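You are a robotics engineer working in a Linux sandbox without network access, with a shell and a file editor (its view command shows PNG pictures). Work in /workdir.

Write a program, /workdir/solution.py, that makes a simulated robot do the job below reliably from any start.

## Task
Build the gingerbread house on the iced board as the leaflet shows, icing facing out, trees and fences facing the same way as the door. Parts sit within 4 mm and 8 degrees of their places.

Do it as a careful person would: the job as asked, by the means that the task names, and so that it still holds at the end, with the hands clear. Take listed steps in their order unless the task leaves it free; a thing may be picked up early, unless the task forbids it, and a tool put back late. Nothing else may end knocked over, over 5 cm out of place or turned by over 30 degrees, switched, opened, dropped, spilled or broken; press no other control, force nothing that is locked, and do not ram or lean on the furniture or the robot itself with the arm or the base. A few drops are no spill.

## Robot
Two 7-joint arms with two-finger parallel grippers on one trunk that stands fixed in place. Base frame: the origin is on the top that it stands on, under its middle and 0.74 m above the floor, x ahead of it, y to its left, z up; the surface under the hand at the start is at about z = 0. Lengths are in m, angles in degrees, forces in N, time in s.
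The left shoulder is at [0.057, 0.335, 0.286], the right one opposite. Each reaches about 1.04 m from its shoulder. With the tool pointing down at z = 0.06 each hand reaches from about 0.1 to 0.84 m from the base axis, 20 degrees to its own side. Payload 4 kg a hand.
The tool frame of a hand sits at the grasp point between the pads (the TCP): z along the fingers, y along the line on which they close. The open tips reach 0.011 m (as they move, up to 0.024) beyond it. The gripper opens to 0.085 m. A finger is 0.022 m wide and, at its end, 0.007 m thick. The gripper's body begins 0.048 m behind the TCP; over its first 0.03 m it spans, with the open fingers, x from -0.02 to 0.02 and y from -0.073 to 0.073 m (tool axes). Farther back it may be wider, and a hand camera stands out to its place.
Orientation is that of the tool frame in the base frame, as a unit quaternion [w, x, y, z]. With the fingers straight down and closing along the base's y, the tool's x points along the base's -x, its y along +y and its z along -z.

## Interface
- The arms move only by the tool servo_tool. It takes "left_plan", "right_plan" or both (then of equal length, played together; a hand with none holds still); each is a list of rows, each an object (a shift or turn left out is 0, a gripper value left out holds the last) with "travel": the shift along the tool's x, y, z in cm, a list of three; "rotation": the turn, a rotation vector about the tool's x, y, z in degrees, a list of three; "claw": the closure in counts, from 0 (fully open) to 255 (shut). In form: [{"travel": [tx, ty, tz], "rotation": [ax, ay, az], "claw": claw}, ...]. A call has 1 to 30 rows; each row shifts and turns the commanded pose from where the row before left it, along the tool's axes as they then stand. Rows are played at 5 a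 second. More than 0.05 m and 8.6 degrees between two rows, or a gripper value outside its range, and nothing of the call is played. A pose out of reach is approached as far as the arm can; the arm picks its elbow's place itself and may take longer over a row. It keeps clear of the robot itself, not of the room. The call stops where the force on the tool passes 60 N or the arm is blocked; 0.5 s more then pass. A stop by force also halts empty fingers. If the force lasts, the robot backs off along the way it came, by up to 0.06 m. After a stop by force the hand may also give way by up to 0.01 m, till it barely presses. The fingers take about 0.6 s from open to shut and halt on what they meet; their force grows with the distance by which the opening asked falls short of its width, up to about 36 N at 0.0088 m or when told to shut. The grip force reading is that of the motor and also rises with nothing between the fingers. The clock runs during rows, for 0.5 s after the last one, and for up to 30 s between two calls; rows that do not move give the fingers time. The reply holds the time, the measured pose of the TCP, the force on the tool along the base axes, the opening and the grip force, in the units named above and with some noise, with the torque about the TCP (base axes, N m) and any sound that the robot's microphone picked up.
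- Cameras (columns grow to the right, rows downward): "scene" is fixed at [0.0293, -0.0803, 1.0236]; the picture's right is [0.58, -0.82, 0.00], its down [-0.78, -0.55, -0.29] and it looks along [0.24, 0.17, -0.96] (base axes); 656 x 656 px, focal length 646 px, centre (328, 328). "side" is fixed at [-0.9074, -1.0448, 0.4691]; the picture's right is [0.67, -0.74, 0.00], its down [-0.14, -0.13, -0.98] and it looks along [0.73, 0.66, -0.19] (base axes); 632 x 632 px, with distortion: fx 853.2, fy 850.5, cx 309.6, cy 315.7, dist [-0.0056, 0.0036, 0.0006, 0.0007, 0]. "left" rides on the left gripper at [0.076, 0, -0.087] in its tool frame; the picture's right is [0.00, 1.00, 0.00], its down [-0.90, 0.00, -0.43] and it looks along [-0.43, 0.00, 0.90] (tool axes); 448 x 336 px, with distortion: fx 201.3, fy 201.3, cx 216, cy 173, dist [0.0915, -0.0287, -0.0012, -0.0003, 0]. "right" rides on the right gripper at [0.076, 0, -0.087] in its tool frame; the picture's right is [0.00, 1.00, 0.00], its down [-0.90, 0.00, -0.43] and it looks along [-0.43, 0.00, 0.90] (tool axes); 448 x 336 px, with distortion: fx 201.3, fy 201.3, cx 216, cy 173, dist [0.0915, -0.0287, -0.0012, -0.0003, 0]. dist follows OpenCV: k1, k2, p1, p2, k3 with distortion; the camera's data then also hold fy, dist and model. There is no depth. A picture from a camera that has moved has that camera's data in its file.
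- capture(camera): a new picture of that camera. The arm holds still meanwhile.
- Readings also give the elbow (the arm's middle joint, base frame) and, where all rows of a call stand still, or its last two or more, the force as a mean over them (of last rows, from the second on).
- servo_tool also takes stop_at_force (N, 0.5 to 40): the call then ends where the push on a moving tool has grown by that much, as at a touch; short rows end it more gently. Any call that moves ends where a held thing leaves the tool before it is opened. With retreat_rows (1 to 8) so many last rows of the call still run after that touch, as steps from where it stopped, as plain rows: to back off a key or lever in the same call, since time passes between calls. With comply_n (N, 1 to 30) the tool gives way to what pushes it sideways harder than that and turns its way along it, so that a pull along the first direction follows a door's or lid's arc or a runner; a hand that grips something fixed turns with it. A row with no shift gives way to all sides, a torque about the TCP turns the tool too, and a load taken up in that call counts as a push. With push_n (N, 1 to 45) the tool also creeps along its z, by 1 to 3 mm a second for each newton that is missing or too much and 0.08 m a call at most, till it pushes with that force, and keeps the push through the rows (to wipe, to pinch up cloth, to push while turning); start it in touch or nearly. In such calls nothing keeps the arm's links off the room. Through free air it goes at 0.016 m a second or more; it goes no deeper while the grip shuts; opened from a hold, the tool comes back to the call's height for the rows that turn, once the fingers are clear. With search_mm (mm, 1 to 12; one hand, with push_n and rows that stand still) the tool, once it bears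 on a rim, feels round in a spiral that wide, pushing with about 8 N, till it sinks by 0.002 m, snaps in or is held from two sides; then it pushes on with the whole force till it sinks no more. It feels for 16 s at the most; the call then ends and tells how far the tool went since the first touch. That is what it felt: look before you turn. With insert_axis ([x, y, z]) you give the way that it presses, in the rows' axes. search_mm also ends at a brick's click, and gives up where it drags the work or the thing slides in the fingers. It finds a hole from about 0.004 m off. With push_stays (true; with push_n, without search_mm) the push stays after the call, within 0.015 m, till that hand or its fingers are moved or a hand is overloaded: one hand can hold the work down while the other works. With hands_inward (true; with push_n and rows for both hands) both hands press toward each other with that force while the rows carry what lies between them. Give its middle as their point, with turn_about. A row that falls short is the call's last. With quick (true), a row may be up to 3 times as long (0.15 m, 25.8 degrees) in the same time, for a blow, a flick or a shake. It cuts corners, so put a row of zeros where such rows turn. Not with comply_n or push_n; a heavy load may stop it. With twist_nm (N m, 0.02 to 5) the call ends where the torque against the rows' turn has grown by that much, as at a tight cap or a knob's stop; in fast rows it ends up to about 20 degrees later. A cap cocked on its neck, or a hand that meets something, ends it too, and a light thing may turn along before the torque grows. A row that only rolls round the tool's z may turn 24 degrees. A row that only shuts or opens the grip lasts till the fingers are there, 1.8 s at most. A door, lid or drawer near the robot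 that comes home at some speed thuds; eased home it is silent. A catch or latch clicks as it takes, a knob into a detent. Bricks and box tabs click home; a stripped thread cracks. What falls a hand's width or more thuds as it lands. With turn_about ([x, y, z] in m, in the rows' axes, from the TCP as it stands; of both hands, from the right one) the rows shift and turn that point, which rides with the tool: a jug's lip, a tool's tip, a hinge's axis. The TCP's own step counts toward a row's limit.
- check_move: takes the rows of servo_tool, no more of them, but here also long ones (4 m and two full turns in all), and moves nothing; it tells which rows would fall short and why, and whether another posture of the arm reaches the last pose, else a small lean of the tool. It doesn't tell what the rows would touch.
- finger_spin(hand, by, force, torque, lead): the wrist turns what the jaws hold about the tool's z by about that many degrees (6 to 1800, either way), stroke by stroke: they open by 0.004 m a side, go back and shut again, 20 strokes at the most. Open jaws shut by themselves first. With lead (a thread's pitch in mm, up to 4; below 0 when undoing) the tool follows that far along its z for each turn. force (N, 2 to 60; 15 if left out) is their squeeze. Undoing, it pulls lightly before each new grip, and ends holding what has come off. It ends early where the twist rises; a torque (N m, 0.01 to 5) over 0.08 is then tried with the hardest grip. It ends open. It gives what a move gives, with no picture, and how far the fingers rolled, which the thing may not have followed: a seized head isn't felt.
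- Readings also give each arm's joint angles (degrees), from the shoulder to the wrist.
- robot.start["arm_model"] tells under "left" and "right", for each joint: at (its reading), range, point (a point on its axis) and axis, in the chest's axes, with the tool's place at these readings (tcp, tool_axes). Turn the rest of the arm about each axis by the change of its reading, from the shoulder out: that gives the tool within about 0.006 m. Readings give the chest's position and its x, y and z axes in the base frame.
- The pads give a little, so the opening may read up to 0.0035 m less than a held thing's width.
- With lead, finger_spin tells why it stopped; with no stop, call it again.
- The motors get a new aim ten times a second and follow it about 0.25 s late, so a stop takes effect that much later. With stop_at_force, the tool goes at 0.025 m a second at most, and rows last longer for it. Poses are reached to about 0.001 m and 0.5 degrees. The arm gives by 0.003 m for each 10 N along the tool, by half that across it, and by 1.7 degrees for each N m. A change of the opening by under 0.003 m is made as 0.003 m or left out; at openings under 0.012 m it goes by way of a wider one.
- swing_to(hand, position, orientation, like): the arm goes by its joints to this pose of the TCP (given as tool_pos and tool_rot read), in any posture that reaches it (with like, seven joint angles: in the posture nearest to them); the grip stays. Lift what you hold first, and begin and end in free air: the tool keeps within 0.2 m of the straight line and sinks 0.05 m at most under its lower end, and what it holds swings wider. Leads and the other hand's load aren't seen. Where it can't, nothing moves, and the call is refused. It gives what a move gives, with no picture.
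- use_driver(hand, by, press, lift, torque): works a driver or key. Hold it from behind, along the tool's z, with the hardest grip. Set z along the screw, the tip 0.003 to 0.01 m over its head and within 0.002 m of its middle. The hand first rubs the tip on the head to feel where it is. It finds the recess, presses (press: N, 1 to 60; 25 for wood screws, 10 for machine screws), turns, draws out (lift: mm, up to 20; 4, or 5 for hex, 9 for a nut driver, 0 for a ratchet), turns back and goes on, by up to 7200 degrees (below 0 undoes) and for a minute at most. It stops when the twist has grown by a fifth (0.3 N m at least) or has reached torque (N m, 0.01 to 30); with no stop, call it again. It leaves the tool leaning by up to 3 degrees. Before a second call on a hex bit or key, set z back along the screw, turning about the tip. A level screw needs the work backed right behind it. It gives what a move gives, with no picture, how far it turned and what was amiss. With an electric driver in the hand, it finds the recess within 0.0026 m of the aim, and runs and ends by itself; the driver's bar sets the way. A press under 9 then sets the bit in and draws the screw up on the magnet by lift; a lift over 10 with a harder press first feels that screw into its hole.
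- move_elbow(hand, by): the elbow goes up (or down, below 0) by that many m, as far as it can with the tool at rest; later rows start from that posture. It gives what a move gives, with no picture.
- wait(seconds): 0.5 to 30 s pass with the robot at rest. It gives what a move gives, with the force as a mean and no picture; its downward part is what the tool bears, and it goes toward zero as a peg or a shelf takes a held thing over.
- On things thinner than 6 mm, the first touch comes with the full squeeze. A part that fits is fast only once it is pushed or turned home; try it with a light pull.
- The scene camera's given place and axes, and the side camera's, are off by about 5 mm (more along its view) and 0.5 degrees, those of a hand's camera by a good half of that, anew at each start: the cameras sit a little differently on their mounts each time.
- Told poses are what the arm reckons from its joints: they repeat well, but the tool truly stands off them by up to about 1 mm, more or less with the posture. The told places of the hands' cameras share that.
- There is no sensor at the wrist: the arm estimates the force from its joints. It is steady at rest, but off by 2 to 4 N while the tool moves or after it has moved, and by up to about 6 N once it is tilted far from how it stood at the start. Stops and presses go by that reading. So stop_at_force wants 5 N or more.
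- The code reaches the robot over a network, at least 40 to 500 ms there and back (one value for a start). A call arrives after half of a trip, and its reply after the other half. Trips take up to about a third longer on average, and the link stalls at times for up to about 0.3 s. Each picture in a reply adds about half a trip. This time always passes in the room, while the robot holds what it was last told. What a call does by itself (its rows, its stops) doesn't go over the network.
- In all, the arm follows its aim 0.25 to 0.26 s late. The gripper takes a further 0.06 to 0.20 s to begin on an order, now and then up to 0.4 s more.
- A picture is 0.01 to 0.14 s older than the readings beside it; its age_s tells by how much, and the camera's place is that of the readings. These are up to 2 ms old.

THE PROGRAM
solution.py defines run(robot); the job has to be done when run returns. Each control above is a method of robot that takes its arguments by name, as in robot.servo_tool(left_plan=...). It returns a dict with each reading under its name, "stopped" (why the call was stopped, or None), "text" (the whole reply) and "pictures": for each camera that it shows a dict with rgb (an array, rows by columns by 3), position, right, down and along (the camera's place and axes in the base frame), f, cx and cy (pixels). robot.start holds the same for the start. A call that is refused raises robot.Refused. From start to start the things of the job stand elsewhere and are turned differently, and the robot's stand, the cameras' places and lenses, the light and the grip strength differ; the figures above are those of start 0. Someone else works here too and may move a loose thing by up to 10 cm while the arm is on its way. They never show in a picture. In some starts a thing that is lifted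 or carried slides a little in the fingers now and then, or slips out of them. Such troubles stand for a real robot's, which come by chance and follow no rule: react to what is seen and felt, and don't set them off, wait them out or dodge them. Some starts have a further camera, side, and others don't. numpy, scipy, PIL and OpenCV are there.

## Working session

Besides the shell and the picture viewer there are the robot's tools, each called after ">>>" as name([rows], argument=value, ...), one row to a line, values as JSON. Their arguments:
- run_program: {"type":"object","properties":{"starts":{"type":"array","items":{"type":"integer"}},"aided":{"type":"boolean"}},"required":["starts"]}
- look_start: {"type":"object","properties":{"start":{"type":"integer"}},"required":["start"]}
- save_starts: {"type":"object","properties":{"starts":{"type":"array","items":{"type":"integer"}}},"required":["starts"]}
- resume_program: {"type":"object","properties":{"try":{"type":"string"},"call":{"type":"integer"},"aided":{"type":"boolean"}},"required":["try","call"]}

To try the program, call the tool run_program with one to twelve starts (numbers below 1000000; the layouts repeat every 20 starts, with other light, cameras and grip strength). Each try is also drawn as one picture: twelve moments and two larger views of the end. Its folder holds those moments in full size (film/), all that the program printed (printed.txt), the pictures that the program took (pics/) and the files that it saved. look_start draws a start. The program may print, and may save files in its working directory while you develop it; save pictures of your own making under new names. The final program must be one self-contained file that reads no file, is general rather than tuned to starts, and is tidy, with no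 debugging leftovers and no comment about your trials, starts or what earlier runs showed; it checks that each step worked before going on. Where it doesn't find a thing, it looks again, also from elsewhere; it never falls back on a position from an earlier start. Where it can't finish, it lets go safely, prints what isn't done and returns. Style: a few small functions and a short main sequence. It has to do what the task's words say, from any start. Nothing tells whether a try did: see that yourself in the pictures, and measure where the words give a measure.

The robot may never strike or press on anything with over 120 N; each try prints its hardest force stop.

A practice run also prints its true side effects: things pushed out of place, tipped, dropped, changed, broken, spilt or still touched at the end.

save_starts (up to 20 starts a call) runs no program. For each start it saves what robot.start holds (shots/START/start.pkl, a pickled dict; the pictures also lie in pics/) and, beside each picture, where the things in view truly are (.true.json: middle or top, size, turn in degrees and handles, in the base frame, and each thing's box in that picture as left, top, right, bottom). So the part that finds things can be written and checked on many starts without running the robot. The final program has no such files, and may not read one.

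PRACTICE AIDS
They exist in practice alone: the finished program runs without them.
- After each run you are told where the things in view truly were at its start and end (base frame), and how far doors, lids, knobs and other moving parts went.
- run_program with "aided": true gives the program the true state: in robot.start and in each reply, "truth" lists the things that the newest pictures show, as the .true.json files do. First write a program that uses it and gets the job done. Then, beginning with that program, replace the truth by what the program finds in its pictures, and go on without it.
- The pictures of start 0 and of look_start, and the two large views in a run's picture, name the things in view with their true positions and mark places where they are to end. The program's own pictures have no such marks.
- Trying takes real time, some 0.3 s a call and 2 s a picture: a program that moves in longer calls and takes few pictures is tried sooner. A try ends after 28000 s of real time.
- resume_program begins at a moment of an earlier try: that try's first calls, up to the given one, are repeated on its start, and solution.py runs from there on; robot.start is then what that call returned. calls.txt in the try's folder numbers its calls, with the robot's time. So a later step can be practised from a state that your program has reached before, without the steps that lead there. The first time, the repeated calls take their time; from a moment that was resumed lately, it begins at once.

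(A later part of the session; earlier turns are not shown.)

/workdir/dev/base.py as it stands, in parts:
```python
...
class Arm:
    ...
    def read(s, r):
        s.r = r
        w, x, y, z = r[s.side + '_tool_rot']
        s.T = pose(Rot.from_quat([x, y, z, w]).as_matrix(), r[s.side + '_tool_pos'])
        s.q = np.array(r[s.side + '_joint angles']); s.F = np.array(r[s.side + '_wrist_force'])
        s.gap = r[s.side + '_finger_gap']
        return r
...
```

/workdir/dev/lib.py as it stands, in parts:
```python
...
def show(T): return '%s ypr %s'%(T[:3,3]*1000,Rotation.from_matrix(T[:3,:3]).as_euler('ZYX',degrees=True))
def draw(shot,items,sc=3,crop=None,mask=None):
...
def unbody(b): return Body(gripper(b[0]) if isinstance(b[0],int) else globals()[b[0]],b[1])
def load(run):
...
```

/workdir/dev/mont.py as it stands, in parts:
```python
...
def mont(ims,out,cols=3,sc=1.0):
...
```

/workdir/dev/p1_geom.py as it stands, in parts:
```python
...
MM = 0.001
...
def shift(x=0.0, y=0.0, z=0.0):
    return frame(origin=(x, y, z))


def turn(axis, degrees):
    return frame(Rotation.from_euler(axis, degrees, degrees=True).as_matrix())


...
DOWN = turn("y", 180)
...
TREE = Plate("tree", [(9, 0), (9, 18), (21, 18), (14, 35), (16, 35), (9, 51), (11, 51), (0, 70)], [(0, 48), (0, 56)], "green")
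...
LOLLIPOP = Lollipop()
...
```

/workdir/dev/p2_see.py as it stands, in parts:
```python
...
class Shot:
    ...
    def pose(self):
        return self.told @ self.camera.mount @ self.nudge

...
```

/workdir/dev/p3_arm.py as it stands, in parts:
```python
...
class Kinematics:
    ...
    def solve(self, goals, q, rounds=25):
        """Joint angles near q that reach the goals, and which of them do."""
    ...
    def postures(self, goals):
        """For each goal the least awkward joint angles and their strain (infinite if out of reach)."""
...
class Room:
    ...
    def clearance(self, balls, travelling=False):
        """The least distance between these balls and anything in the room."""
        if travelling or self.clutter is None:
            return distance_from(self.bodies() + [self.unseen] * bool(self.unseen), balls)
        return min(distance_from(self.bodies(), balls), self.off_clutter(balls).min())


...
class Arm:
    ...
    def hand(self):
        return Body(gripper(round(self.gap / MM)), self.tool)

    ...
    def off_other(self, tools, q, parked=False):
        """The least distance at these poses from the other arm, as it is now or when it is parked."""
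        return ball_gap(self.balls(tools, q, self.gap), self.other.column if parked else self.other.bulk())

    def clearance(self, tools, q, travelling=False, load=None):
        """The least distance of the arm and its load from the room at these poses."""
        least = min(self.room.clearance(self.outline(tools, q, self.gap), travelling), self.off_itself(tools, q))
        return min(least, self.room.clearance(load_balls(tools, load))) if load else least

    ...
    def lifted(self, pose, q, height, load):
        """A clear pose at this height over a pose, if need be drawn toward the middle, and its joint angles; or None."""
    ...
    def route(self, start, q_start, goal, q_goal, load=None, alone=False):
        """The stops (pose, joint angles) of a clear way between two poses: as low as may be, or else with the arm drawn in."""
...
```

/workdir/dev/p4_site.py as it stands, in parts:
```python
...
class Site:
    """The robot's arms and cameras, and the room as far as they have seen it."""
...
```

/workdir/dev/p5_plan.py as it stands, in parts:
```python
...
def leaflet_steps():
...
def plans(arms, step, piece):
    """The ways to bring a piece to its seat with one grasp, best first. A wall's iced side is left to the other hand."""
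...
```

>>> resume_program(try="034_start53", call=552, aided=true)

```text
start 53: the program ran to its end; ended at 1052 s after 6 calls; force stops 0; side effects: none; picture: runs/038_start53/film.png
truly, at the start (base frame, m): iced board middle [0.333, -0.031, 0.009], turned -85.0 degrees; door gable middle [0.474, 0.164, 0.059], turned -95.0 degrees; window gable middle [0.485, 0.304, 0.059], turned -95.0 degrees; gingerbread wall middle [0.425, 0.309, 0.038], turned -95.0 degrees; biscuit tree middle [0.432, -0.224, 0.041], turned -83.0 degrees; biscuit fence middle [0.376, -0.259, 0.025], turned -83.0 degrees; gingerbread wall middle [0.414, 0.169, 0.038], turned -95.0 degrees; biscuit tree middle [0.442, -0.299, 0.041], turned -83.0 degrees; biscuit fence middle [0.389, -0.358, 0.025], turned -83.0 degrees; red lollipop middle [0.175, -0.178, 0.008], turned -103.0 degrees; roof slab middle [0.301, 0.328, 0.012], turned 115.0 degrees; roof slab middle [0.274, 0.176, 0.012], turned -111.0 degrees; biscuit chimney middle [0.21, -0.35, 0.019], turned 93.0 degrees; biscuit rack middle [0.449, 0.237, 0.009], turned -95.0 degrees; gingerbread leaflet middle [0.629, -0.03, 0.133], turned -90.0 degrees; biscuit rack middle [0.412, -0.305, 0.009], turned -83.0 degrees
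truly, at the end (base frame, m): iced board middle [0.333, -0.031, 0.009], turned -85.0 degrees; door gable middle [0.323, -0.031, 0.059], turned -85.0 degrees; window gable middle [0.414, -0.024, 0.059], turned 95.0 degrees; gingerbread wall middle [0.372, -0.069, 0.038], turned 5.0 degrees; biscuit tree middle [0.276, 0.03, 0.041], turned -85.0 degrees; biscuit fence middle [0.376, -0.259, 0.025], turned -83.0 degrees; biscuit tree middle [0.287, -0.101, 0.041], turned -85.0 degrees; biscuit fence middle [0.389, -0.358, 0.025], turned -83.0 degrees; red lollipop middle [0.282, -0.059, 0.04], turned 49.0 degrees; roof slab middle [0.372, -0.062, 0.098], turned -86.0 degrees; roof slab middle [0.365, 0.007, 0.098], turned -86.0 degrees; biscuit chimney middle [0.368, -0.028, 0.128], turned 94.0 degrees; biscuit rack middle [0.412, -0.305, 0.009], turned -83.0 degrees; star disc middle [0.275, -0.468, 0.033], turned -90.0 degrees; chilled dough log middle [0.415, -0.45, 0.04], turned -90.0 degrees; parts holder middle [0.275, -0.5, 0.016], turned -90.0 degrees
back 1050.0 0.0281 0.0 [0.2524, -0.0351, 0.0932] [([0.282, -0.059, 0.04], 6)]
waited 1051.6 0.0281 0.1 [0.2522, -0.035, 0.0933] [([0.282, -0.059, 0.04], 6)]
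```

```bash
cd /workdir; cat > solution.py <<'E'
def run(robot):
    def tell(tag, r):
        c = robot.capture(camera="right")
        t = [t for t in c["truth"] if "lolli" in t["name"]]
        print(tag, r["time"], r["right_finger_gap"], r["right_finger_force"], r["right_tool_pos"], [(u["centre"], u["tilt"]) for u in t])
    import time
    t=time.process_time()
    while time.process_time()-t<0.2: pass
    robot.servo_tool(right_plan=[{"claw": round(255*(1-27.8/85))}])
    tell("back", robot.servo_tool(right_plan=[{"travel": [0,0,-0.3]}]*7+[{"travel": [0,0,-1.2]}]))
    tell("waited", robot.wait(seconds=1))
E
```

```text
(no output)
```

>>> resume_program(try="034_start53", call=552, aided=true)

```text
start 53: the program ran to its end; ended at 1051 s after 5 calls; force stops 0; side effects: none; picture: runs/039_start53/film.png
truly, at the start (base frame, m): iced board middle [0.333, -0.031, 0.009], turned -85.0 degrees; door gable middle [0.474, 0.164, 0.059], turned -95.0 degrees; window gable middle [0.485, 0.304, 0.059], turned -95.0 degrees; gingerbread wall middle [0.425, 0.309, 0.038], turned -95.0 degrees; biscuit tree middle [0.432, -0.224, 0.041], turned -83.0 degrees; biscuit fence middle [0.376, -0.259, 0.025], turned -83.0 degrees; gingerbread wall middle [0.414, 0.169, 0.038], turned -95.0 degrees; biscuit tree middle [0.442, -0.299, 0.041], turned -83.0 degrees; biscuit fence middle [0.389, -0.358, 0.025], turned -83.0 degrees; red lollipop middle [0.175, -0.178, 0.008], turned -103.0 degrees; roof slab middle [0.301, 0.328, 0.012], turned 115.0 degrees; roof slab middle [0.274, 0.176, 0.012], turned -111.0 degrees; biscuit chimney middle [0.21, -0.35, 0.019], turned 93.0 degrees; biscuit rack middle [0.449, 0.237, 0.009], turned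 -95.0 degrees; gingerbread leaflet middle [0.629, -0.03, 0.133], turned -90.0 degrees; biscuit rack middle [0.412, -0.305, 0.009], turned -83.0 degrees
truly, at the end (base frame, m): iced board middle [0.333, -0.031, 0.009], turned -85.0 degrees; door gable middle [0.323, -0.031, 0.059], turned -85.0 degrees; window gable middle [0.414, -0.024, 0.059], turned 95.0 degrees; gingerbread wall middle [0.372, -0.069, 0.038], turned 5.0 degrees; biscuit tree middle [0.276, 0.03, 0.041], turned -85.0 degrees; biscuit fence middle [0.376, -0.259, 0.025], turned -83.0 degrees; biscuit tree middle [0.287, -0.101, 0.041], turned -85.0 degrees; biscuit fence middle [0.389, -0.358, 0.025], turned -83.0 degrees; red lollipop middle [0.283, -0.06, 0.04], turned 49.0 degrees; roof slab middle [0.372, -0.062, 0.098], turned -86.0 degrees; roof slab middle [0.365, 0.007, 0.098], turned -86.0 degrees; biscuit chimney middle [0.368, -0.028, 0.128], turned 94.0 degrees; biscuit rack middle [0.412, -0.305, 0.009], turned -83.0 degrees; star disc middle [0.275, -0.468, 0.033], turned -90.0 degrees; chilled dough log middle [0.415, -0.45, 0.04], turned -90.0 degrees; parts holder middle [0.275, -0.5, 0.016], turned -90.0 degrees
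back 1048.9 0.0281 0.0 [0.2526, -0.0352, 0.093] [([0.283, -0.06, 0.04], 2)]
waited 1050.6 0.0281 0.0 [0.2525, -0.0353, 0.0929] [([0.283, -0.06, 0.04], 2)]
```

```bash
cd /workdir; ls runs/036_start53/pics; python - <<'E'
import cv2,glob,numpy as np
fs=sorted(glob.glob('runs/036_start53/pics/*right.png'))
ims=[cv2.resize(cv2.imread(f)[120:336,100:330],None,fx=2.2,fy=2.2,interpolation=cv2.INTER_CUBIC) for f in fs[-6:][:3]]
cv2.imwrite('v/a.png',np.hstack(ims))
E
```

```text
605_left.json
605_left.png
607_right.json
607_right.png
609_right.json
609_right.png
611_right.json
611_right.png
613_right.json
613_right.png
615_right.json
615_right.png
617_right.json
617_right.png
```

View /workdir/v/a.png

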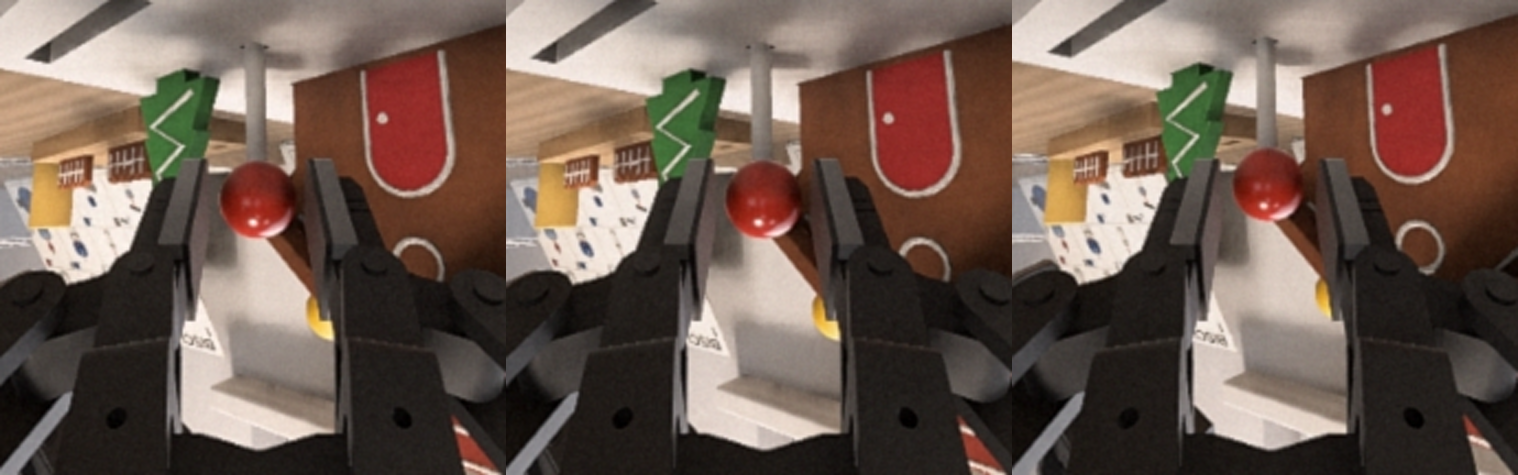

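```bash
cd /workdir; cat > solution.py <<'E'
def run(robot):
    def tell(tag, r):
        c = robot.capture(camera="right")
        t = [t for t in c["truth"] if "lolli" in t["name"]]
        print(tag, r["time"], r["right_finger_gap"], r["right_finger_force"], r["right_tool_pos"], [(u["centre"], u["tilt"]) for u in t])
    import time
    t=time.process_time()
    while time.process_time()-t<0.2: pass
    robot.servo_tool(right_plan=[{"claw": round(255*(1-31.8/85))}])
    tell("back", robot.servo_tool(right_plan=[{"travel": [0,0,-1.1]}]*3))
    tell("waited", robot.wait(seconds=1))
E
```

```text
(no output)
```

>>> resume_program(try="034_start53", call=552, aided=true)

```text
start 53: the program ran to its end; ended at 1050 s after 5 calls; force stops 0; side effects: none; picture: runs/040_start53/film.png
truly, at the start (base frame, m): iced board middle [0.333, -0.031, 0.009], turned -85.0 degrees; door gable middle [0.474, 0.164, 0.059], turned -95.0 degrees; window gable middle [0.485, 0.304, 0.059], turned -95.0 degrees; gingerbread wall middle [0.425, 0.309, 0.038], turned -95.0 degrees; biscuit tree middle [0.432, -0.224, 0.041], turned -83.0 degrees; biscuit fence middle [0.376, -0.259, 0.025], turned -83.0 degrees; gingerbread wall middle [0.414, 0.169, 0.038], turned -95.0 degrees; biscuit tree middle [0.442, -0.299, 0.041], turned -83.0 degrees; biscuit fence middle [0.389, -0.358, 0.025], turned -83.0 degrees; red lollipop middle [0.175, -0.178, 0.008], turned -103.0 degrees; roof slab middle [0.301, 0.328, 0.012], turned 115.0 degrees; roof slab middle [0.274, 0.176, 0.012], turned -111.0 degrees; biscuit chimney middle [0.21, -0.35, 0.019], turned 93.0 degrees; biscuit rack middle [0.449, 0.237, 0.009], turned -95.0 degrees; gingerbread leaflet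 middle [0.629, -0.03, 0.133], turned -90.0 degrees; biscuit rack middle [0.412, -0.305, 0.009], turned -83.0 degrees
truly, at the end (base frame, m): iced board middle [0.333, -0.031, 0.009], turned -85.0 degrees; door gable middle [0.323, -0.031, 0.059], turned -85.0 degrees; window gable middle [0.414, -0.024, 0.059], turned 95.0 degrees; gingerbread wall middle [0.372, -0.069, 0.038], turned 5.0 degrees; biscuit tree middle [0.276, 0.03, 0.041], turned -85.0 degrees; biscuit fence middle [0.376, -0.259, 0.025], turned -83.0 degrees; biscuit tree middle [0.287, -0.101, 0.041], turned -85.0 degrees; biscuit fence middle [0.389, -0.358, 0.025], turned -83.0 degrees; red lollipop middle [0.284, -0.061, 0.04], turned 49.0 degrees; roof slab middle [0.372, -0.062, 0.098], turned -86.0 degrees; roof slab middle [0.365, 0.007, 0.098], turned -86.0 degrees; biscuit chimney middle [0.368, -0.028, 0.128], turned 94.0 degrees; biscuit rack middle [0.412, -0.305, 0.009], turned -83.0 degrees; star disc middle [0.275, -0.468, 0.033], turned -90.0 degrees; chilled dough log middle [0.415, -0.45, 0.04], turned -90.0 degrees; parts holder middle [0.275, -0.5, 0.016], turned -90.0 degrees
back 1047.9 0.032 0.1 [0.2517, -0.035, 0.0928] [([0.284, -0.061, 0.04], 0)]
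waited 1049.6 0.032 0.0 [0.252, -0.0352, 0.0927] [([0.284, -0.061, 0.04], 0)]
```

```bash
cd /workdir/runs; sed -n '/STEP lollipop/,/PLACED/p' 034_start68/say.txt | grep -v "  board\|found [gwft]" | cut -c1-200 | head -22;  sed -n '/STEP lollipop/,/PLACED/p' 034_start55/say.txt | grep -v "  board\|found [gwft]" | cut -c1-200 | head -14; sed -n '/STEP lollipop/,/PLACED/p' 034_start54/say.txt | grep -v "  board\|found [gwft]" | cut -c1-200 | grep "plan\|watch\| at \|MISS\|regard" | cut -c1-130 | head -60; grep -h "plan.*\[ *-\?[0-9.]* *-\?3[0-9]\.[0-9]* *[0-9.]*\] ypr" 0[23]*/say.txt | head
```

```text
 845 #472 p117 STEP lollipop
 863 #481 p118   refit lollipop [-0.  -1.3 -0.8] ypr [ 0.   0.  -0.2] 66/66 err [0.7 0.6 1.3] tilt 82
 863 #481 p118   plan left cost 4.3 tilt 10 [57.3  0.  12.4] ypr [  0. -88.  -0.] [ 75.  63.  -2.  47.  -7.  75. -61.] [ 73.  66.   0.  40.  -3.  84. -13.]
 909 #489 p119   refit lollipop [0.3 0.1 0.8] ypr [-0.   0.   0.1] 66/66 err [-0.6  0.3  1.1] tilt 82
 912 #490 p119     [around] [-0.3 -0.3  0.1] ypr [-0.2 -0.2 -0.1] F=[-2.1, -1.0, 0.8] gap=37.9 grip=0.0
 913 #491 p119     [shut] [-0.5  0.3 -0.4] ypr [-0.2 -0.2 -0.3] F=[-2.3, -1.0, 0.7] gap=21.6 grip=21.4
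 915 #492 p119     [lifted] [ 0.3  0.2 -0.3] ypr [-0.2 -0.1 -0.2] F=[-0.9, -1.2, -0.1] gap=21.6 grip=21.7
 944 #506 p120   refit lollipop [-0.  -0.8 -0.9] ypr [-0.   0.  -0.3] 66/66 err [0.1 0.5 1.7] tilt 82
 944 #506 p120   plan left cost 5.0 tilt 22 [48.3  0.  43.8] ypr [-180.  -60. -180.] [ 82.  46.   6.  91.   6.  23. -24.] [ 97.  48.   6. 114.  88.  55.  21.]
 963 #514 p121   refit lollipop [ 0.1  0.2 -0.7] ypr [-0. -0.  0.] 66/66 err [-0.2 -0.   1.6] tilt 82
 966 #515 p121     [around] [-0.2 -0.3  0.2] ypr [-0.1 -0.3  0. ] F=[0.1, 0.5, 0.9] gap=37.9 grip=0.1
 968 #516 p121     [shut] [-0.2 -0.1 -0.3] ypr [-0.1 -0.2  0.1] F=[0.3, 0.3, 0.1] gap=21.6 grip=21.5
 969 #517 p121     [lifted] [ 0.   0.1 -0.2] ypr [-0.1 -0.1 -0. ] F=[-0.1, -0.4, -0.3] gap=21.6 grip=21.4
 972 #518 p121   !! left stopped in row 7 (left hand): the held thing left the tool; the commanded pose is now the measured one []
 972 #518 p121 TROUBLE the left arm was stopped: stopped in row 7 (left hand): the held thing left the tool; the commanded pose is now the measured one
1057 #563 p136 board [ 361.6 -119.4   19.8] ypr [-88.5  -0.    0. ] 1918/1934
1057 #563 p136   found lollipop [118.5 -88.3   4.9] ypr [-59.9  82.2  -0.2] 387/390 err [-0.5 -0.3  1.5] tilt 82
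1073 #567 p137   refit lollipop [ 0.2  0.8 -1.3] ypr [0.  0.  0.3] 66/66 err [-0.7  1.1  1.2] tilt 82
1073 #567 p137   plan left cost 5.8 tilt 22 [48.1  0.  44.2] ypr [180. -60. 180.] [ 58.  59. -36.  72.  22.  78. 146.] [ 97.  48.   5. 114.  88.  55.  21.]
1105 #576 p138   refit lollipop [-0.5  0.5  0.5] ypr [-0.   0.   0.2] 66/66 err [-0.1  0.3  1.9] tilt 82
1107 #577 p138     [around] [ 0.  -0.3  0. ] ypr [ 0.1  0.1 -0.2] F=[-1.5, -0.2, -0.3] gap=38.4 grip=0.1
1109 #578 p138     [shut] [-0. -0. -0.] ypr [ 0.1  0.1 -0.2] F=[-1.4, -0.1, -0.2] gap=21.6 grip=20.9
1076 #507 p117 STEP lollipop
1093 #514 p118   refit lollipop [-0.1  0.7  0.4] ypr [0.  0.  0.6] 66/66 err [-0.7 -0.4  1.1] tilt 82
1093 #514 p118   plan right cost 7.3 tilt 29 [43.4 -0.  50.7] ypr [-180.  -53. -180.] [  47.   44.   28.  106.    4.   52. -132.] [ 99.  43.  18. 119.  38.  57.  27.]
1129 #519 p119   refit lollipop [-0.5  0.4  1. ] ypr [-0.  -0.   0.5] 66/66 err [-0.4  0.3  1.6] tilt 82
1132 #520 p119   !! right stopped in row 2 (right hand): the force on the tool changed by as much as was asked; the commanded pose now lies on the row's line, as far along as the tool got []
1132 #520 p119 TROUBLE the fingers met something beside the lollipop
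1222 #561 p134 board [335.7 -81.2  19.3] ypr [-84.3   0.   -0.1] 2119/2119
1222 #561 p134   found lollipop [ 396.6 -315.6    5.2] ypr [75.2 82.2  0.5] 434/449 err [-0.5 -0.3  1.8] tilt 82
1237 #564 p135   refit lollipop [0.2 0.3 0.3] ypr [-0.   0.   0.3] 66/66 err [-0.6  0.1  1.7] tilt 82
1237 #564 p135   plan right cost 11.0 tilt 29 [43.8 -0.  50.1] ypr [-180.  -53. -180.] [  47.   44.   28.  106.    4.   53. -132.] [ 99.  43.  18. 119.  38.  57.  27.]
1275 #569 p136   refit lollipop [-0.3 -0.2  0.5] ypr [-0.  -0.   0.1] 66/66 err [-0.2  0.2  2.1] tilt 82
1278 #570 p136     [around] [-0.7 -1.3 -2.2] ypr [-0.1 -0.1  0.1] F=[1.4, -2.2, 3.7] gap=37.5 grip=0.1
1280 #571 p136     [shut] [0.3 0.2 0.1] ypr [-0.1  0.1  0. ] F=[-1.5, -2.9, -1.7] gap=22.1 grip=24.5
1281 #572 p136     [lifted] [ 0.  -0.2 -0.4] ypr [-0.2  0.  -0.1] F=[-1.6, -1.7, -1.9] gap=22.1 grip=24.4
 919 #512 p118   plan left cost 0.8 tilt 1 [56.4 -0.  21.9] ypr [180. -82. 180.] [ 88.  40.   0.  99.  -0.  40. -83.] [ 79.  39.  
1007 #538 p120   plan right cost 5.0 tilt 37 [36.8 -0.  57.6] ypr [-180.  -45. -180.] [ 37.  50. -38. 112.  21.  66. 150.] [ 99.  
1046 #552 p121   watch [-0.01 -0.18  0.13] [ 54.  38. -34.  88.  25.  73. -35.]
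1046 #554 p123   regard lollipop [ 1.2 -0.3  0.4] ypr [-0.  -1.4 -0.4] 66/90 err [ 0.8  0.3 -0.4] tilt 0
1046 #554 p123     at [ 1.9 -0.4 40.4] ypr [ 0.1 -1.5 -0.2] F [-1.5, 0.8, 0.1] grip 42.3
1048 #557 p125   regard lollipop [-2.8 -0.4 -0.1] ypr [-0.   2.5 -0.5] 45/77 err [-0.9  0.7  0.4] tilt 1
1048 #557 p125     at [-2.7 -0.  18.1] ypr [ 0.2  2.6 -0.5] F [0.0, 1.6, -0.8] grip 42.5
1055 #564 p127   regard lollipop [-0.4  0.1  0.1] ypr [0.  0.4 0.6] 48/64 err [-1.4  0.8 -0.1] tilt 2
1055 #564 p127     at [-0.3  0.6 11.6] ypr [0.2 0.2 0.9] F [-1.8, 1.2, -0.4] grip 42.5
1055 #564 p127   MISSED
1056 #567 p129   regard lollipop [-0.9  0.1 -0.3] ypr [-0.   1.3  0.4] 53/75 err [-1.9  0.6 -0.7] tilt 1
1056 #567 p129     at [-0.8  0.1 17. ] ypr [-0.3  1.5  0.2] F [-1.9, 1.5, -0.9] grip 43.2
1061 #574 p131   regard lollipop [-0.3  0.1  0.2] ypr [-0.   0.2 -0.1] 54/66 err [-1.7  0.5 -0.3] tilt 3
1061 #574 p131     at [-0.4  0.6 11.5] ypr [-0.5  0.5 -0.4] F [-1.9, 0.3, -1.4] grip 42.5
1061 #574 p131   MISSED
1063 #577 p133   regard lollipop [ 1.  -0.6 -0.2] ypr [ 0.  -1.1 -0.6] 53/76 err [-1.3  0.2  0.4] tilt 3
1063 #577 p133     at [ 0.9 -0.5 18.1] ypr [ 0.5 -1.1 -0.5] F [-0.9, 2.4, -2.1] grip 42.9
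1068 #584 p135   regard lollipop [-1.2  0.5  0.1] ypr [-0.   1.   0.5] 49/64 err [-2.   0.5 -0.3] tilt 2
1068 #584 p135     at [-2.1 -0.6 11.4] ypr [0.4 0.7 0.8] F [-0.6, 2.4, -1.9] grip 42.8
1068 #584 p135   MISSED
1070 #587 p137   regard lollipop [-1.1 -0.4 -0.3] ypr [-0.   1.4 -0.3] 51/77 err [-2.1  0.9 -0.2] tilt 3
1070 #587 p137     at [-1.3 -0.1 17.5] ypr [-0.5  1.6 -0.7] F [-1.1, 1.5, -1.6] grip 42.6
1075 #594 p139   regard lollipop [0.5 0.5 0.2] ypr [-0.  -0.2  0.4] 53/64 err [-1.4  1.  -0.3] tilt 4
1075 #594 p139     at [ 1.1  1.3 11.5] ypr [0.1 0.1 0.3] F [-1.2, 1.6, -1.5] grip 42.7
1075 #594 p139   MISSED
1076 #597 p141   regard lollipop [ 5.9 -0.2  0.2] ypr [-0.1 -1.3 -0.4] 61/82 err [ 2.4 -2.   0.2] tilt 4
1076 #597 p141     at [ 5.9 -0.5 18. ] ypr [-0.4 -1.4 -0.5] F [-1.2, 1.5, -2.5] grip 42.1
1083 #604 p143   regard lollipop [-1.7  0.3 -0.3] ypr [-0.  -0.4  0.3] 52/74 err [ 0.9 -0.4 -0.3] tilt 3
1083 #604 p143     at [-3.2 -0.  11.5] ypr [-0.5 -0.4  0.2] F [-1.3, 0.8, -0.5] grip 42.6
1083 #604 p143   MISSED
1084 #607 p145   regard lollipop [-0.3 -0.1 -0.2] ypr [-0.  -0.7 -0.1] 59/80 err [ 1.  -0.7 -0.3] tilt 2
1084 #607 p145     at [ 0.3  0.3 17.5] ypr [ 0.1 -0.6 -0.1] F [-1.2, 2.2, -2.5] grip 42.8
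1089 #614 p147   regard lollipop [-0.9  0.4 -0. ] ypr [-0.  -0.5  0.8] 52/66 err [-0.6  0.5 -0.9] tilt 1
1089 #614 p147     at [ 0.7  0.7 10.9] ypr [ 0.1 -0.5  1. ] F [-2.5, 1.5, -0.6] grip 43.0
1089 #614 p147   MISSED
1091 #617 p149   regard lollipop [ 0.  -0.3 -0.1] ypr [-0.1 -0.3 -0.4] 48/78 err [-1.1 -0.7 -1.3] tilt 1
1091 #617 p149     at [ 0.2 -0.6 17.5] ypr [-0.  -0.4 -0.5] F [-0.8, 3.3, -1.6] grip 42.1
1096 #622 p151   regard lollipop [0.4 0.  0.9] ypr [ 0.  -0.5 -0. ] 48/63 err [-0.  -0.2  0.2] tilt 1
1096 #622 p151     at [-0.2  0.7  9. ] ypr [-0.1 -0.5 -0.1] F [-2.5, 2.4, -0.8] grip 42.6
1097 #625 p153   regard lollipop [ 0.1 -0.1  0.4] ypr [ 0.   0.2 -0.4] 34/42 err [-0.9 -0.5 -0.1] tilt 1
1097 #625 p153     at [-0.2  0.4  0.7] ypr [ 0.1 -0.3 -0.5] F [-1.8, 1.9, -1.3] grip 41.9
1100 #629 p155   regard lollipop [ 0.8 -0.9 -0.7] ypr [ 0.  -0.6 -0.8] 77/83 err [ 0.3 -0.1  0.2] tilt 0
1043 #515 p135   plan right cost 5.1 tilt 22 [-4.2 33.4 15.3] ypr [-159.4  -66.7 -109. ] [  98.   38.   25.  119.    1.   42. -135.] [  57.   52.   48.   97.  -33.   71. -147.]
1195 #567 p152   plan right cost 4.1 tilt 10 [-1.8 33.4 14.9] ypr [-141.   -77.2 -128.3] [  77.   30.    6.  127.    9.   30. -140.] [  58.   44.   45.  110.  -35.   53. -144.]
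1345 #618 p169   plan right cost 5.7 tilt 22 [-4.3 33.4 15.5] ypr [-159.4  -66.7 -109. ] [  98.   38.   25.  119.    1.   42. -135.] [  57.   52.   48.   97.  -33.   71. -147.]
1118 #479 p120   plan right cost 1.2 tilt 0 [-0.  33.4 13.9] ypr [-90. -82. 180.] [ -8.  33.   0. 120.   1.  28. -90.] [  99.   39.   30.  108.  -29.   40. -142.]
 887 #458 p1   plan right cost 6.8 tilt 31 [ -9.  -33.4  14.4] ypr [164.3 -59.  103.6] [ 44.  45. -28. 113.  -6.  46. 132.] [ -4.  48. -26. 100.  -3.  56. 134.]
1156 #589 p164   plan right cost 4.3 tilt 10 [ 2.4 33.4 12.7] ypr [-39.  -77.2 128.3] [-32.  36. -22. 118.   4.  30. -87.] [  92.   34.   19.  118.  -35.   23. -135.]
1176 #591 p150   plan right cost 8.6 tilt 31 [ -8.5 -33.4  13.5] ypr [164.3 -59.  103.6] [ 44.  45. -28. 113.  -7.  46. 132.] [-10.  47. -25. 102.  -1.  57. 139.]
```

```bash
cd /workdir/dev; cat > t39.py <<'E'
exec(open('lib.py').read())
D,S=load('034_start52'); ims=[]
for k in (117,133,149,150):
    s=S[k]; b=[b for b in s.room if b.shape is LOLLIPOP][0]
    ims.append(draw(s,[(LOLLIPOP,b.pose)],5,230))
mont(ims,'/workdir/v/a.png',4)
E
python t39.py
```

```text
(no output)
```

View /workdir/v/a.png

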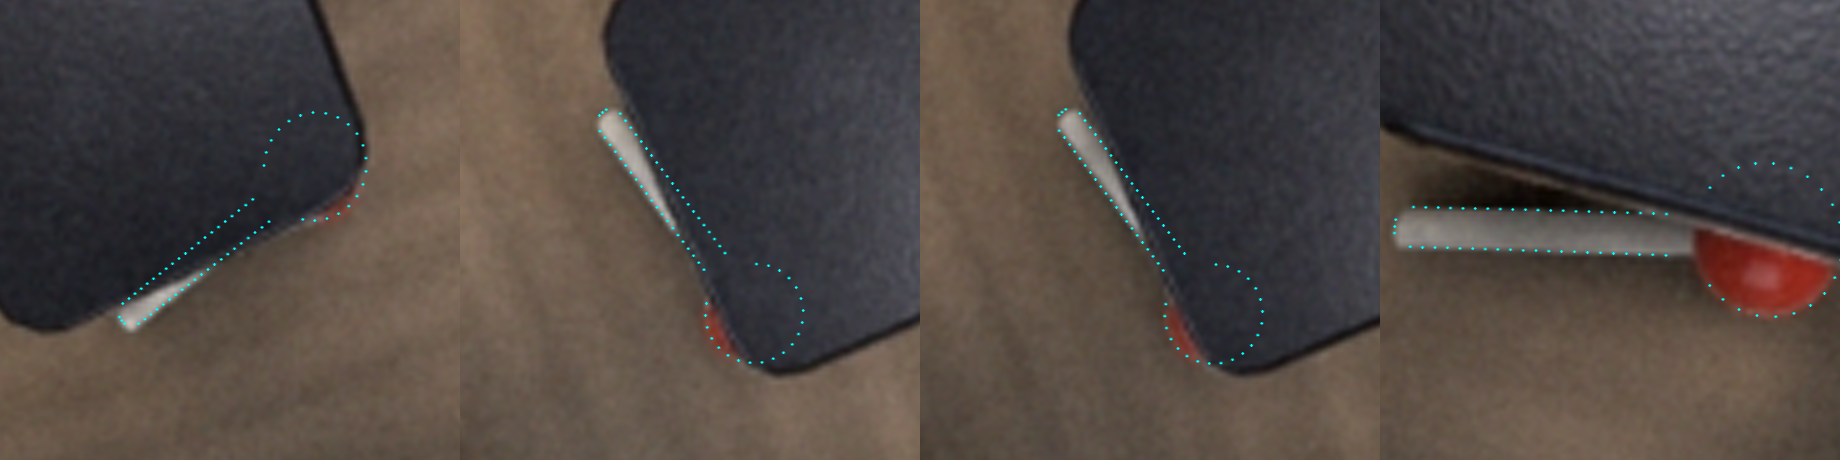

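```bash
cd /workdir/dev; cat >> lib.py <<'E'
def state_room(run,n):
    d=pickle.load(open(f'/workdir/runs/{run}/state{n}.pkl','rb'))
    class R: start=d['start']; Refused=KeyError
    site=Site(R); r=site.room
    r.loose,r.built,more,(r.board,r.unseen)=[[unbody(b) for b in d[k]] for k in ("loose","built","fixed","two")]
    r.fixed+=more; r.clutter=cKDTree(d["clutter"])
    for b,s in zip(r.built,leaflet_steps()): b.step=s
    return site
def pose_arm(arm,hand,q):
    arm.tool=arm.aim=hand[1]; arm.gap=hand[0]*MM; arm.q=arm.kin.solve(arm.tool[None],[q])[0][0]
E
cat > t40.py <<'E'
exec(open('lib.py').read())
site=state_room('034_start62',9); room=site.room; L,R=site.arms
D=pickle.load(open('/workdir/runs/034_start62/log.pkl','rb')); d=D['shots'][117]; print(d['tag'])
pose_arm(L,d['hands'][0],[76,37,-2,93,-1,46,21]); pose_arm(R,d['hands'][1],[-28,44,-12,118,-31,78,-9])
for a in site.arms:
    print(a.side,show(a.tool),a.q,a.gap,'off other',a.off_other([a.tool],a.q[None]),'clear',a.clearance(a.tool[None],a.q[None],True))
    side=np.sign(a.kin.points[0,1]); goals=np.array([shift(0.2,0.6*side,0.26)@turn('z',x)@DOWN for x in range(0,360,45)])
    Q,strain=a.kin.postures(goals)
    for h in (0,.17,.2,.23,.27,.32):
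        f=a.lifted(a.aim,a.q,h,None); print('  lift',h,f and (show(f[0]),a.off_other([f[0]],f[1][None])))
    for g,q,s in zip(goals,Q,strain):
        print(q.round(),s.round(1),a.off_other([g],q[None]).round(3),a.clearance(g[None],q[None]),a.route(a.aim,a.q,g,q) is not None)
E
python t40.py
```

```text
left
left [ 167.4 -197.4  111.2] ypr [-97.26   8.76 179.77] [80.38 47.31  1.28 72.04  1.62 69.07 17.11] 0.013000000000000001 off other 0.005785526748349899 clear -0.03353738980555491
  lift 0 None
  lift 0.17 ('[ 167.4 -197.4  170. ] ypr [-97.26   8.76 179.77]', np.float64(-0.0021167801031724))
  lift 0.2 ('[ 167.4 -197.4  200. ] ypr [-97.26   8.76 179.77]', np.float64(0.002971396783613564))
  lift 0.23 ('[ 167.4 -197.4  230. ] ypr [-97.26   8.76 179.77]', np.float64(-0.003155496037095626))
  lift 0.27 ('[ 167.4 -197.4  270. ] ypr [-97.26   8.76 179.77]', np.float64(-0.009200881920706089))
  lift 0.32 ('[ 167.4 -197.4  320. ] ypr [-97.26   8.76 179.77]', np.float64(0.0006868262964066923))
[ -63.    3.   -0.  113.    0.   64. -117.] 0.0 0.509 0.05 False
[  16.   10.   90.  115.  -11.   66. -146.] 0.4 0.509 0.05 False
[-112.    7.  -54.  112.    6.   64.  146.] 0.2 0.505 0.05 False
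[-63.   3.  -0. 113.   0.  64. 108.] 0.0 0.509 0.05 False
[-63.   3.  -0. 113.   0.  64.  63.] 0.0 0.509 0.05 False
[-63.   3.  -0. 113.   0.  64.  18.] 0.0 0.509 0.05 False
[-63.   3.  -0. 113.   0.  64. -27.] 0.0 0.509 0.05 False
[-63.   3.  -0. 113.   0.  64. -72.] 0.0 0.509 0.05 False
right [ 276.5 -218.4  174.4] ypr [ -34.86   64.64 -159.21] [-27.87  43.75 -12.01 117.58 -31.28  77.62  -9.09] 0.085 off other 0.005785526748349895 clear -0.01264945447936688
  lift 0 None
  lift 0.17 None
  lift 0.2 ('[ 276.5 -218.4  200. ] ypr [ -34.86   64.64 -159.21]', np.float64(0.007687035636730746))
  lift 0.23 ('[ 276.5 -218.4  230. ] ypr [ -34.86   64.64 -159.21]', np.float64(0.007700350783392873))
  lift 0.27 ('[ 276.5 -218.4  270. ] ypr [ -34.86   64.64 -159.21]', np.float64(0.004542734389760272))
  lift 0.32 ('[ 276.5 -218.4  320. ] ypr [ -34.86   64.64 -159.21]', np.float64(0.0060657026153417))
[ -63.    3.   -0.  113.    0.   64. -117.] 0.0 0.008 0.05 True
[-63.   3.  -0. 113.   0.  64. -72.] 0.0 0.008 0.05 True
[-63.   3.  -0. 113.   0.  64. -27.] 0.0 0.008 0.05 True
[-63.   3.  -0. 113.   0.  64.  18.] 0.0 0.008 0.05 True
[-63.   3.  -0. 113.   0.  64.  63.] 0.0 0.008 0.05 True
[-63.   3.  -0. 113.   0.  64. 108.] 0.0 0.008 0.05 True
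[-112.    7.  -54.  112.    6.   64.  146.] 0.2 0.006 0.05 True
[  16.   10.   90.  115.  -11.   66. -145.] 0.4 0.002 0.05 False
```

```bash
cd /workdir/dev; cat > t41.py <<'E'
exec(open('lib.py').read())
site=state_room('034_start62',7); room=site.room; steps=leaflet_steps()
for a,s in zip(site.arms,(1,-1)):
    g=shift(.2,.6*s,.26)@DOWN; a.tool=a.aim=g; a.q=a.kin.postures(g[None])[0][0]
print([show(b.pose) for b in room.loose if b.shape is TREE],[a.stand[0] for a in site.arms])
for p in [b for b in room.loose if b.shape is TREE]:
  for flip in (0,1):
    p.pose=p.pose@turn('z',180)
    for st in steps[7:9]:
        pl=next(plans(site.arms,st,p),None); print(show(p.pose),st.name,pl and (pl.arm.side,round(pl.cost,1),pl.q_pick.round(),pl.q_entry.round()))
E
python t41.py; grep -A4 "STEP left tree" ../runs/034_start62/say.txt | cut -c1-200;  grep -h -c "" /dev/null; grep -A4 "STEP .* tree" ../runs/033_start42/say.txt | cut -c1-200
```

```text
['[ 298.27 -313.26    5.8 ] ypr [79.55 -0.08 -0.05]', '[ 282.78 -387.73    5.76] ypr [79.22 -0.02 -0.08]'] [array([0.06, 0.33, 0.  , 0.06]), array([ 0.06, -0.33,  0.  ,  0.06])]
[ 298.27 -313.26    5.8 ] ypr [-100.45    0.08    0.05] left tree ('left', np.float64(5.8), array([67., 56., -1., 52., -4., 65., 34.]), array([ 43.,  23., -24., 130., -13.,  11.,  46.]))
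[ 298.27 -313.26    5.8 ] ypr [-100.45    0.08    0.05] right tree None
[ 298.27 -313.26    5.8 ] ypr [79.55 -0.08 -0.05] left tree ('left', np.float64(7.4), array([70., 63.,  1., 36., -1., 81., 31.]), array([  71.,   22.,    6.,  124.,  -22.,   25., -128.]))
[ 298.27 -313.26    5.8 ] ypr [79.55 -0.08 -0.05] right tree ('left', np.float64(7.6), array([  67.,   56.,   -1.,   52.,   -4.,   65., -146.]), array([76., 37., -2., 93., -1., 46., 21.]))
[ 282.78 -387.73    5.76] ypr [-100.78    0.02    0.08] left tree ('left', np.float64(7.2), array([68., 61., -2., 42., -7., 63., 34.]), array([ 26.,  28., -40., 136.,   6.,  -2.,  33.]))
[ 282.78 -387.73    5.76] ypr [-100.78    0.02    0.08] right tree None
[ 282.78 -387.73    5.76] ypr [79.22 -0.02 -0.08] left tree ('right', np.float64(7.6), array([-63.,  18., -33., 137., -10.,  34., -62.]), array([ 73.,  37.,   3., 102.,   4.,  69.,  10.]))
[ 282.78 -387.73    5.76] ypr [79.22 -0.02 -0.08] right tree ('left', np.float64(9.4), array([  73.,   71.,   17.,   19.,  -20.,   84., -147.]), array([76., 37., -2., 93., -1., 46., 21.]))
 823 #410 p93 STEP left tree
 849 #418 p94   refit tree [-0.4  0.3 -0. ] ypr [-1.  0.  0.] 69/82 err [ 0.9  0.4 -0.4] tilt 0
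 849 #418 p94   face False icing 0.28 red 0.00
 849 #418 p94   plan left cost 5.8 tilt 8 [-7.8  0.  68.4] ypr [  0.  -8. 180.] [67. 56. -1. 52. -4. 65. 34.] [ 43.  23. -24. 130. -13.  11.  46.]
 881 #427 p95   refit tree [ 0.9  0.8 -0. ] ypr [-0.7  0.  -0. ] 52/61 err [ 1.8 -0.6 -0.4] tilt 0
0
 670 #354 p93 STEP left tree
 694 #362 p94   refit tree [ 1.1  1.2 -0. ] ypr [-0.6  0.   0. ] 70/82 err [ 0.1 -0.1  0.2] tilt 0
 694 #362 p94   face False icing 0.22 red 0.00
 694 #362 p94   plan left cost 5.4 tilt 8 [-7.8 -0.  68.4] ypr [  0.  -8. 180.] [67. 56. -1. 51. -4. 66. 34.] [ 43.  23. -24. 130. -13.  12.  46.]
 724 #371 p95   refit tree [-0.1 -0.2 -0. ] ypr [-0.6  0.  -0. ] 47/62 err [ 1.  -0.7  0.2] tilt 0
--
 770 #407 p105 STEP right tree
 793 #415 p106   refit tree [1.1 0.3 0. ] ypr [-1.7 -0.1  0. ] 58/72 err [ 0.5 -0.8  0.4] tilt 0
 793 #415 p106   face True icing 0.33 red 0.00
 793 #415 p106   plan left cost 9.5 tilt 8 [ 7.8  0.  68.4] ypr [180.  -8. 180.] [  73.   71.   17.   18.  -20.   85. -147.] [  90.   46.   19.   76.  -13.   65. -152.]
 818 #424 p107   refit tree [0.8 0.3 0.1] ypr [-1.   0.1  0.1] 52/60 err [ 0.5 -1.1  0.4] tilt 0
```

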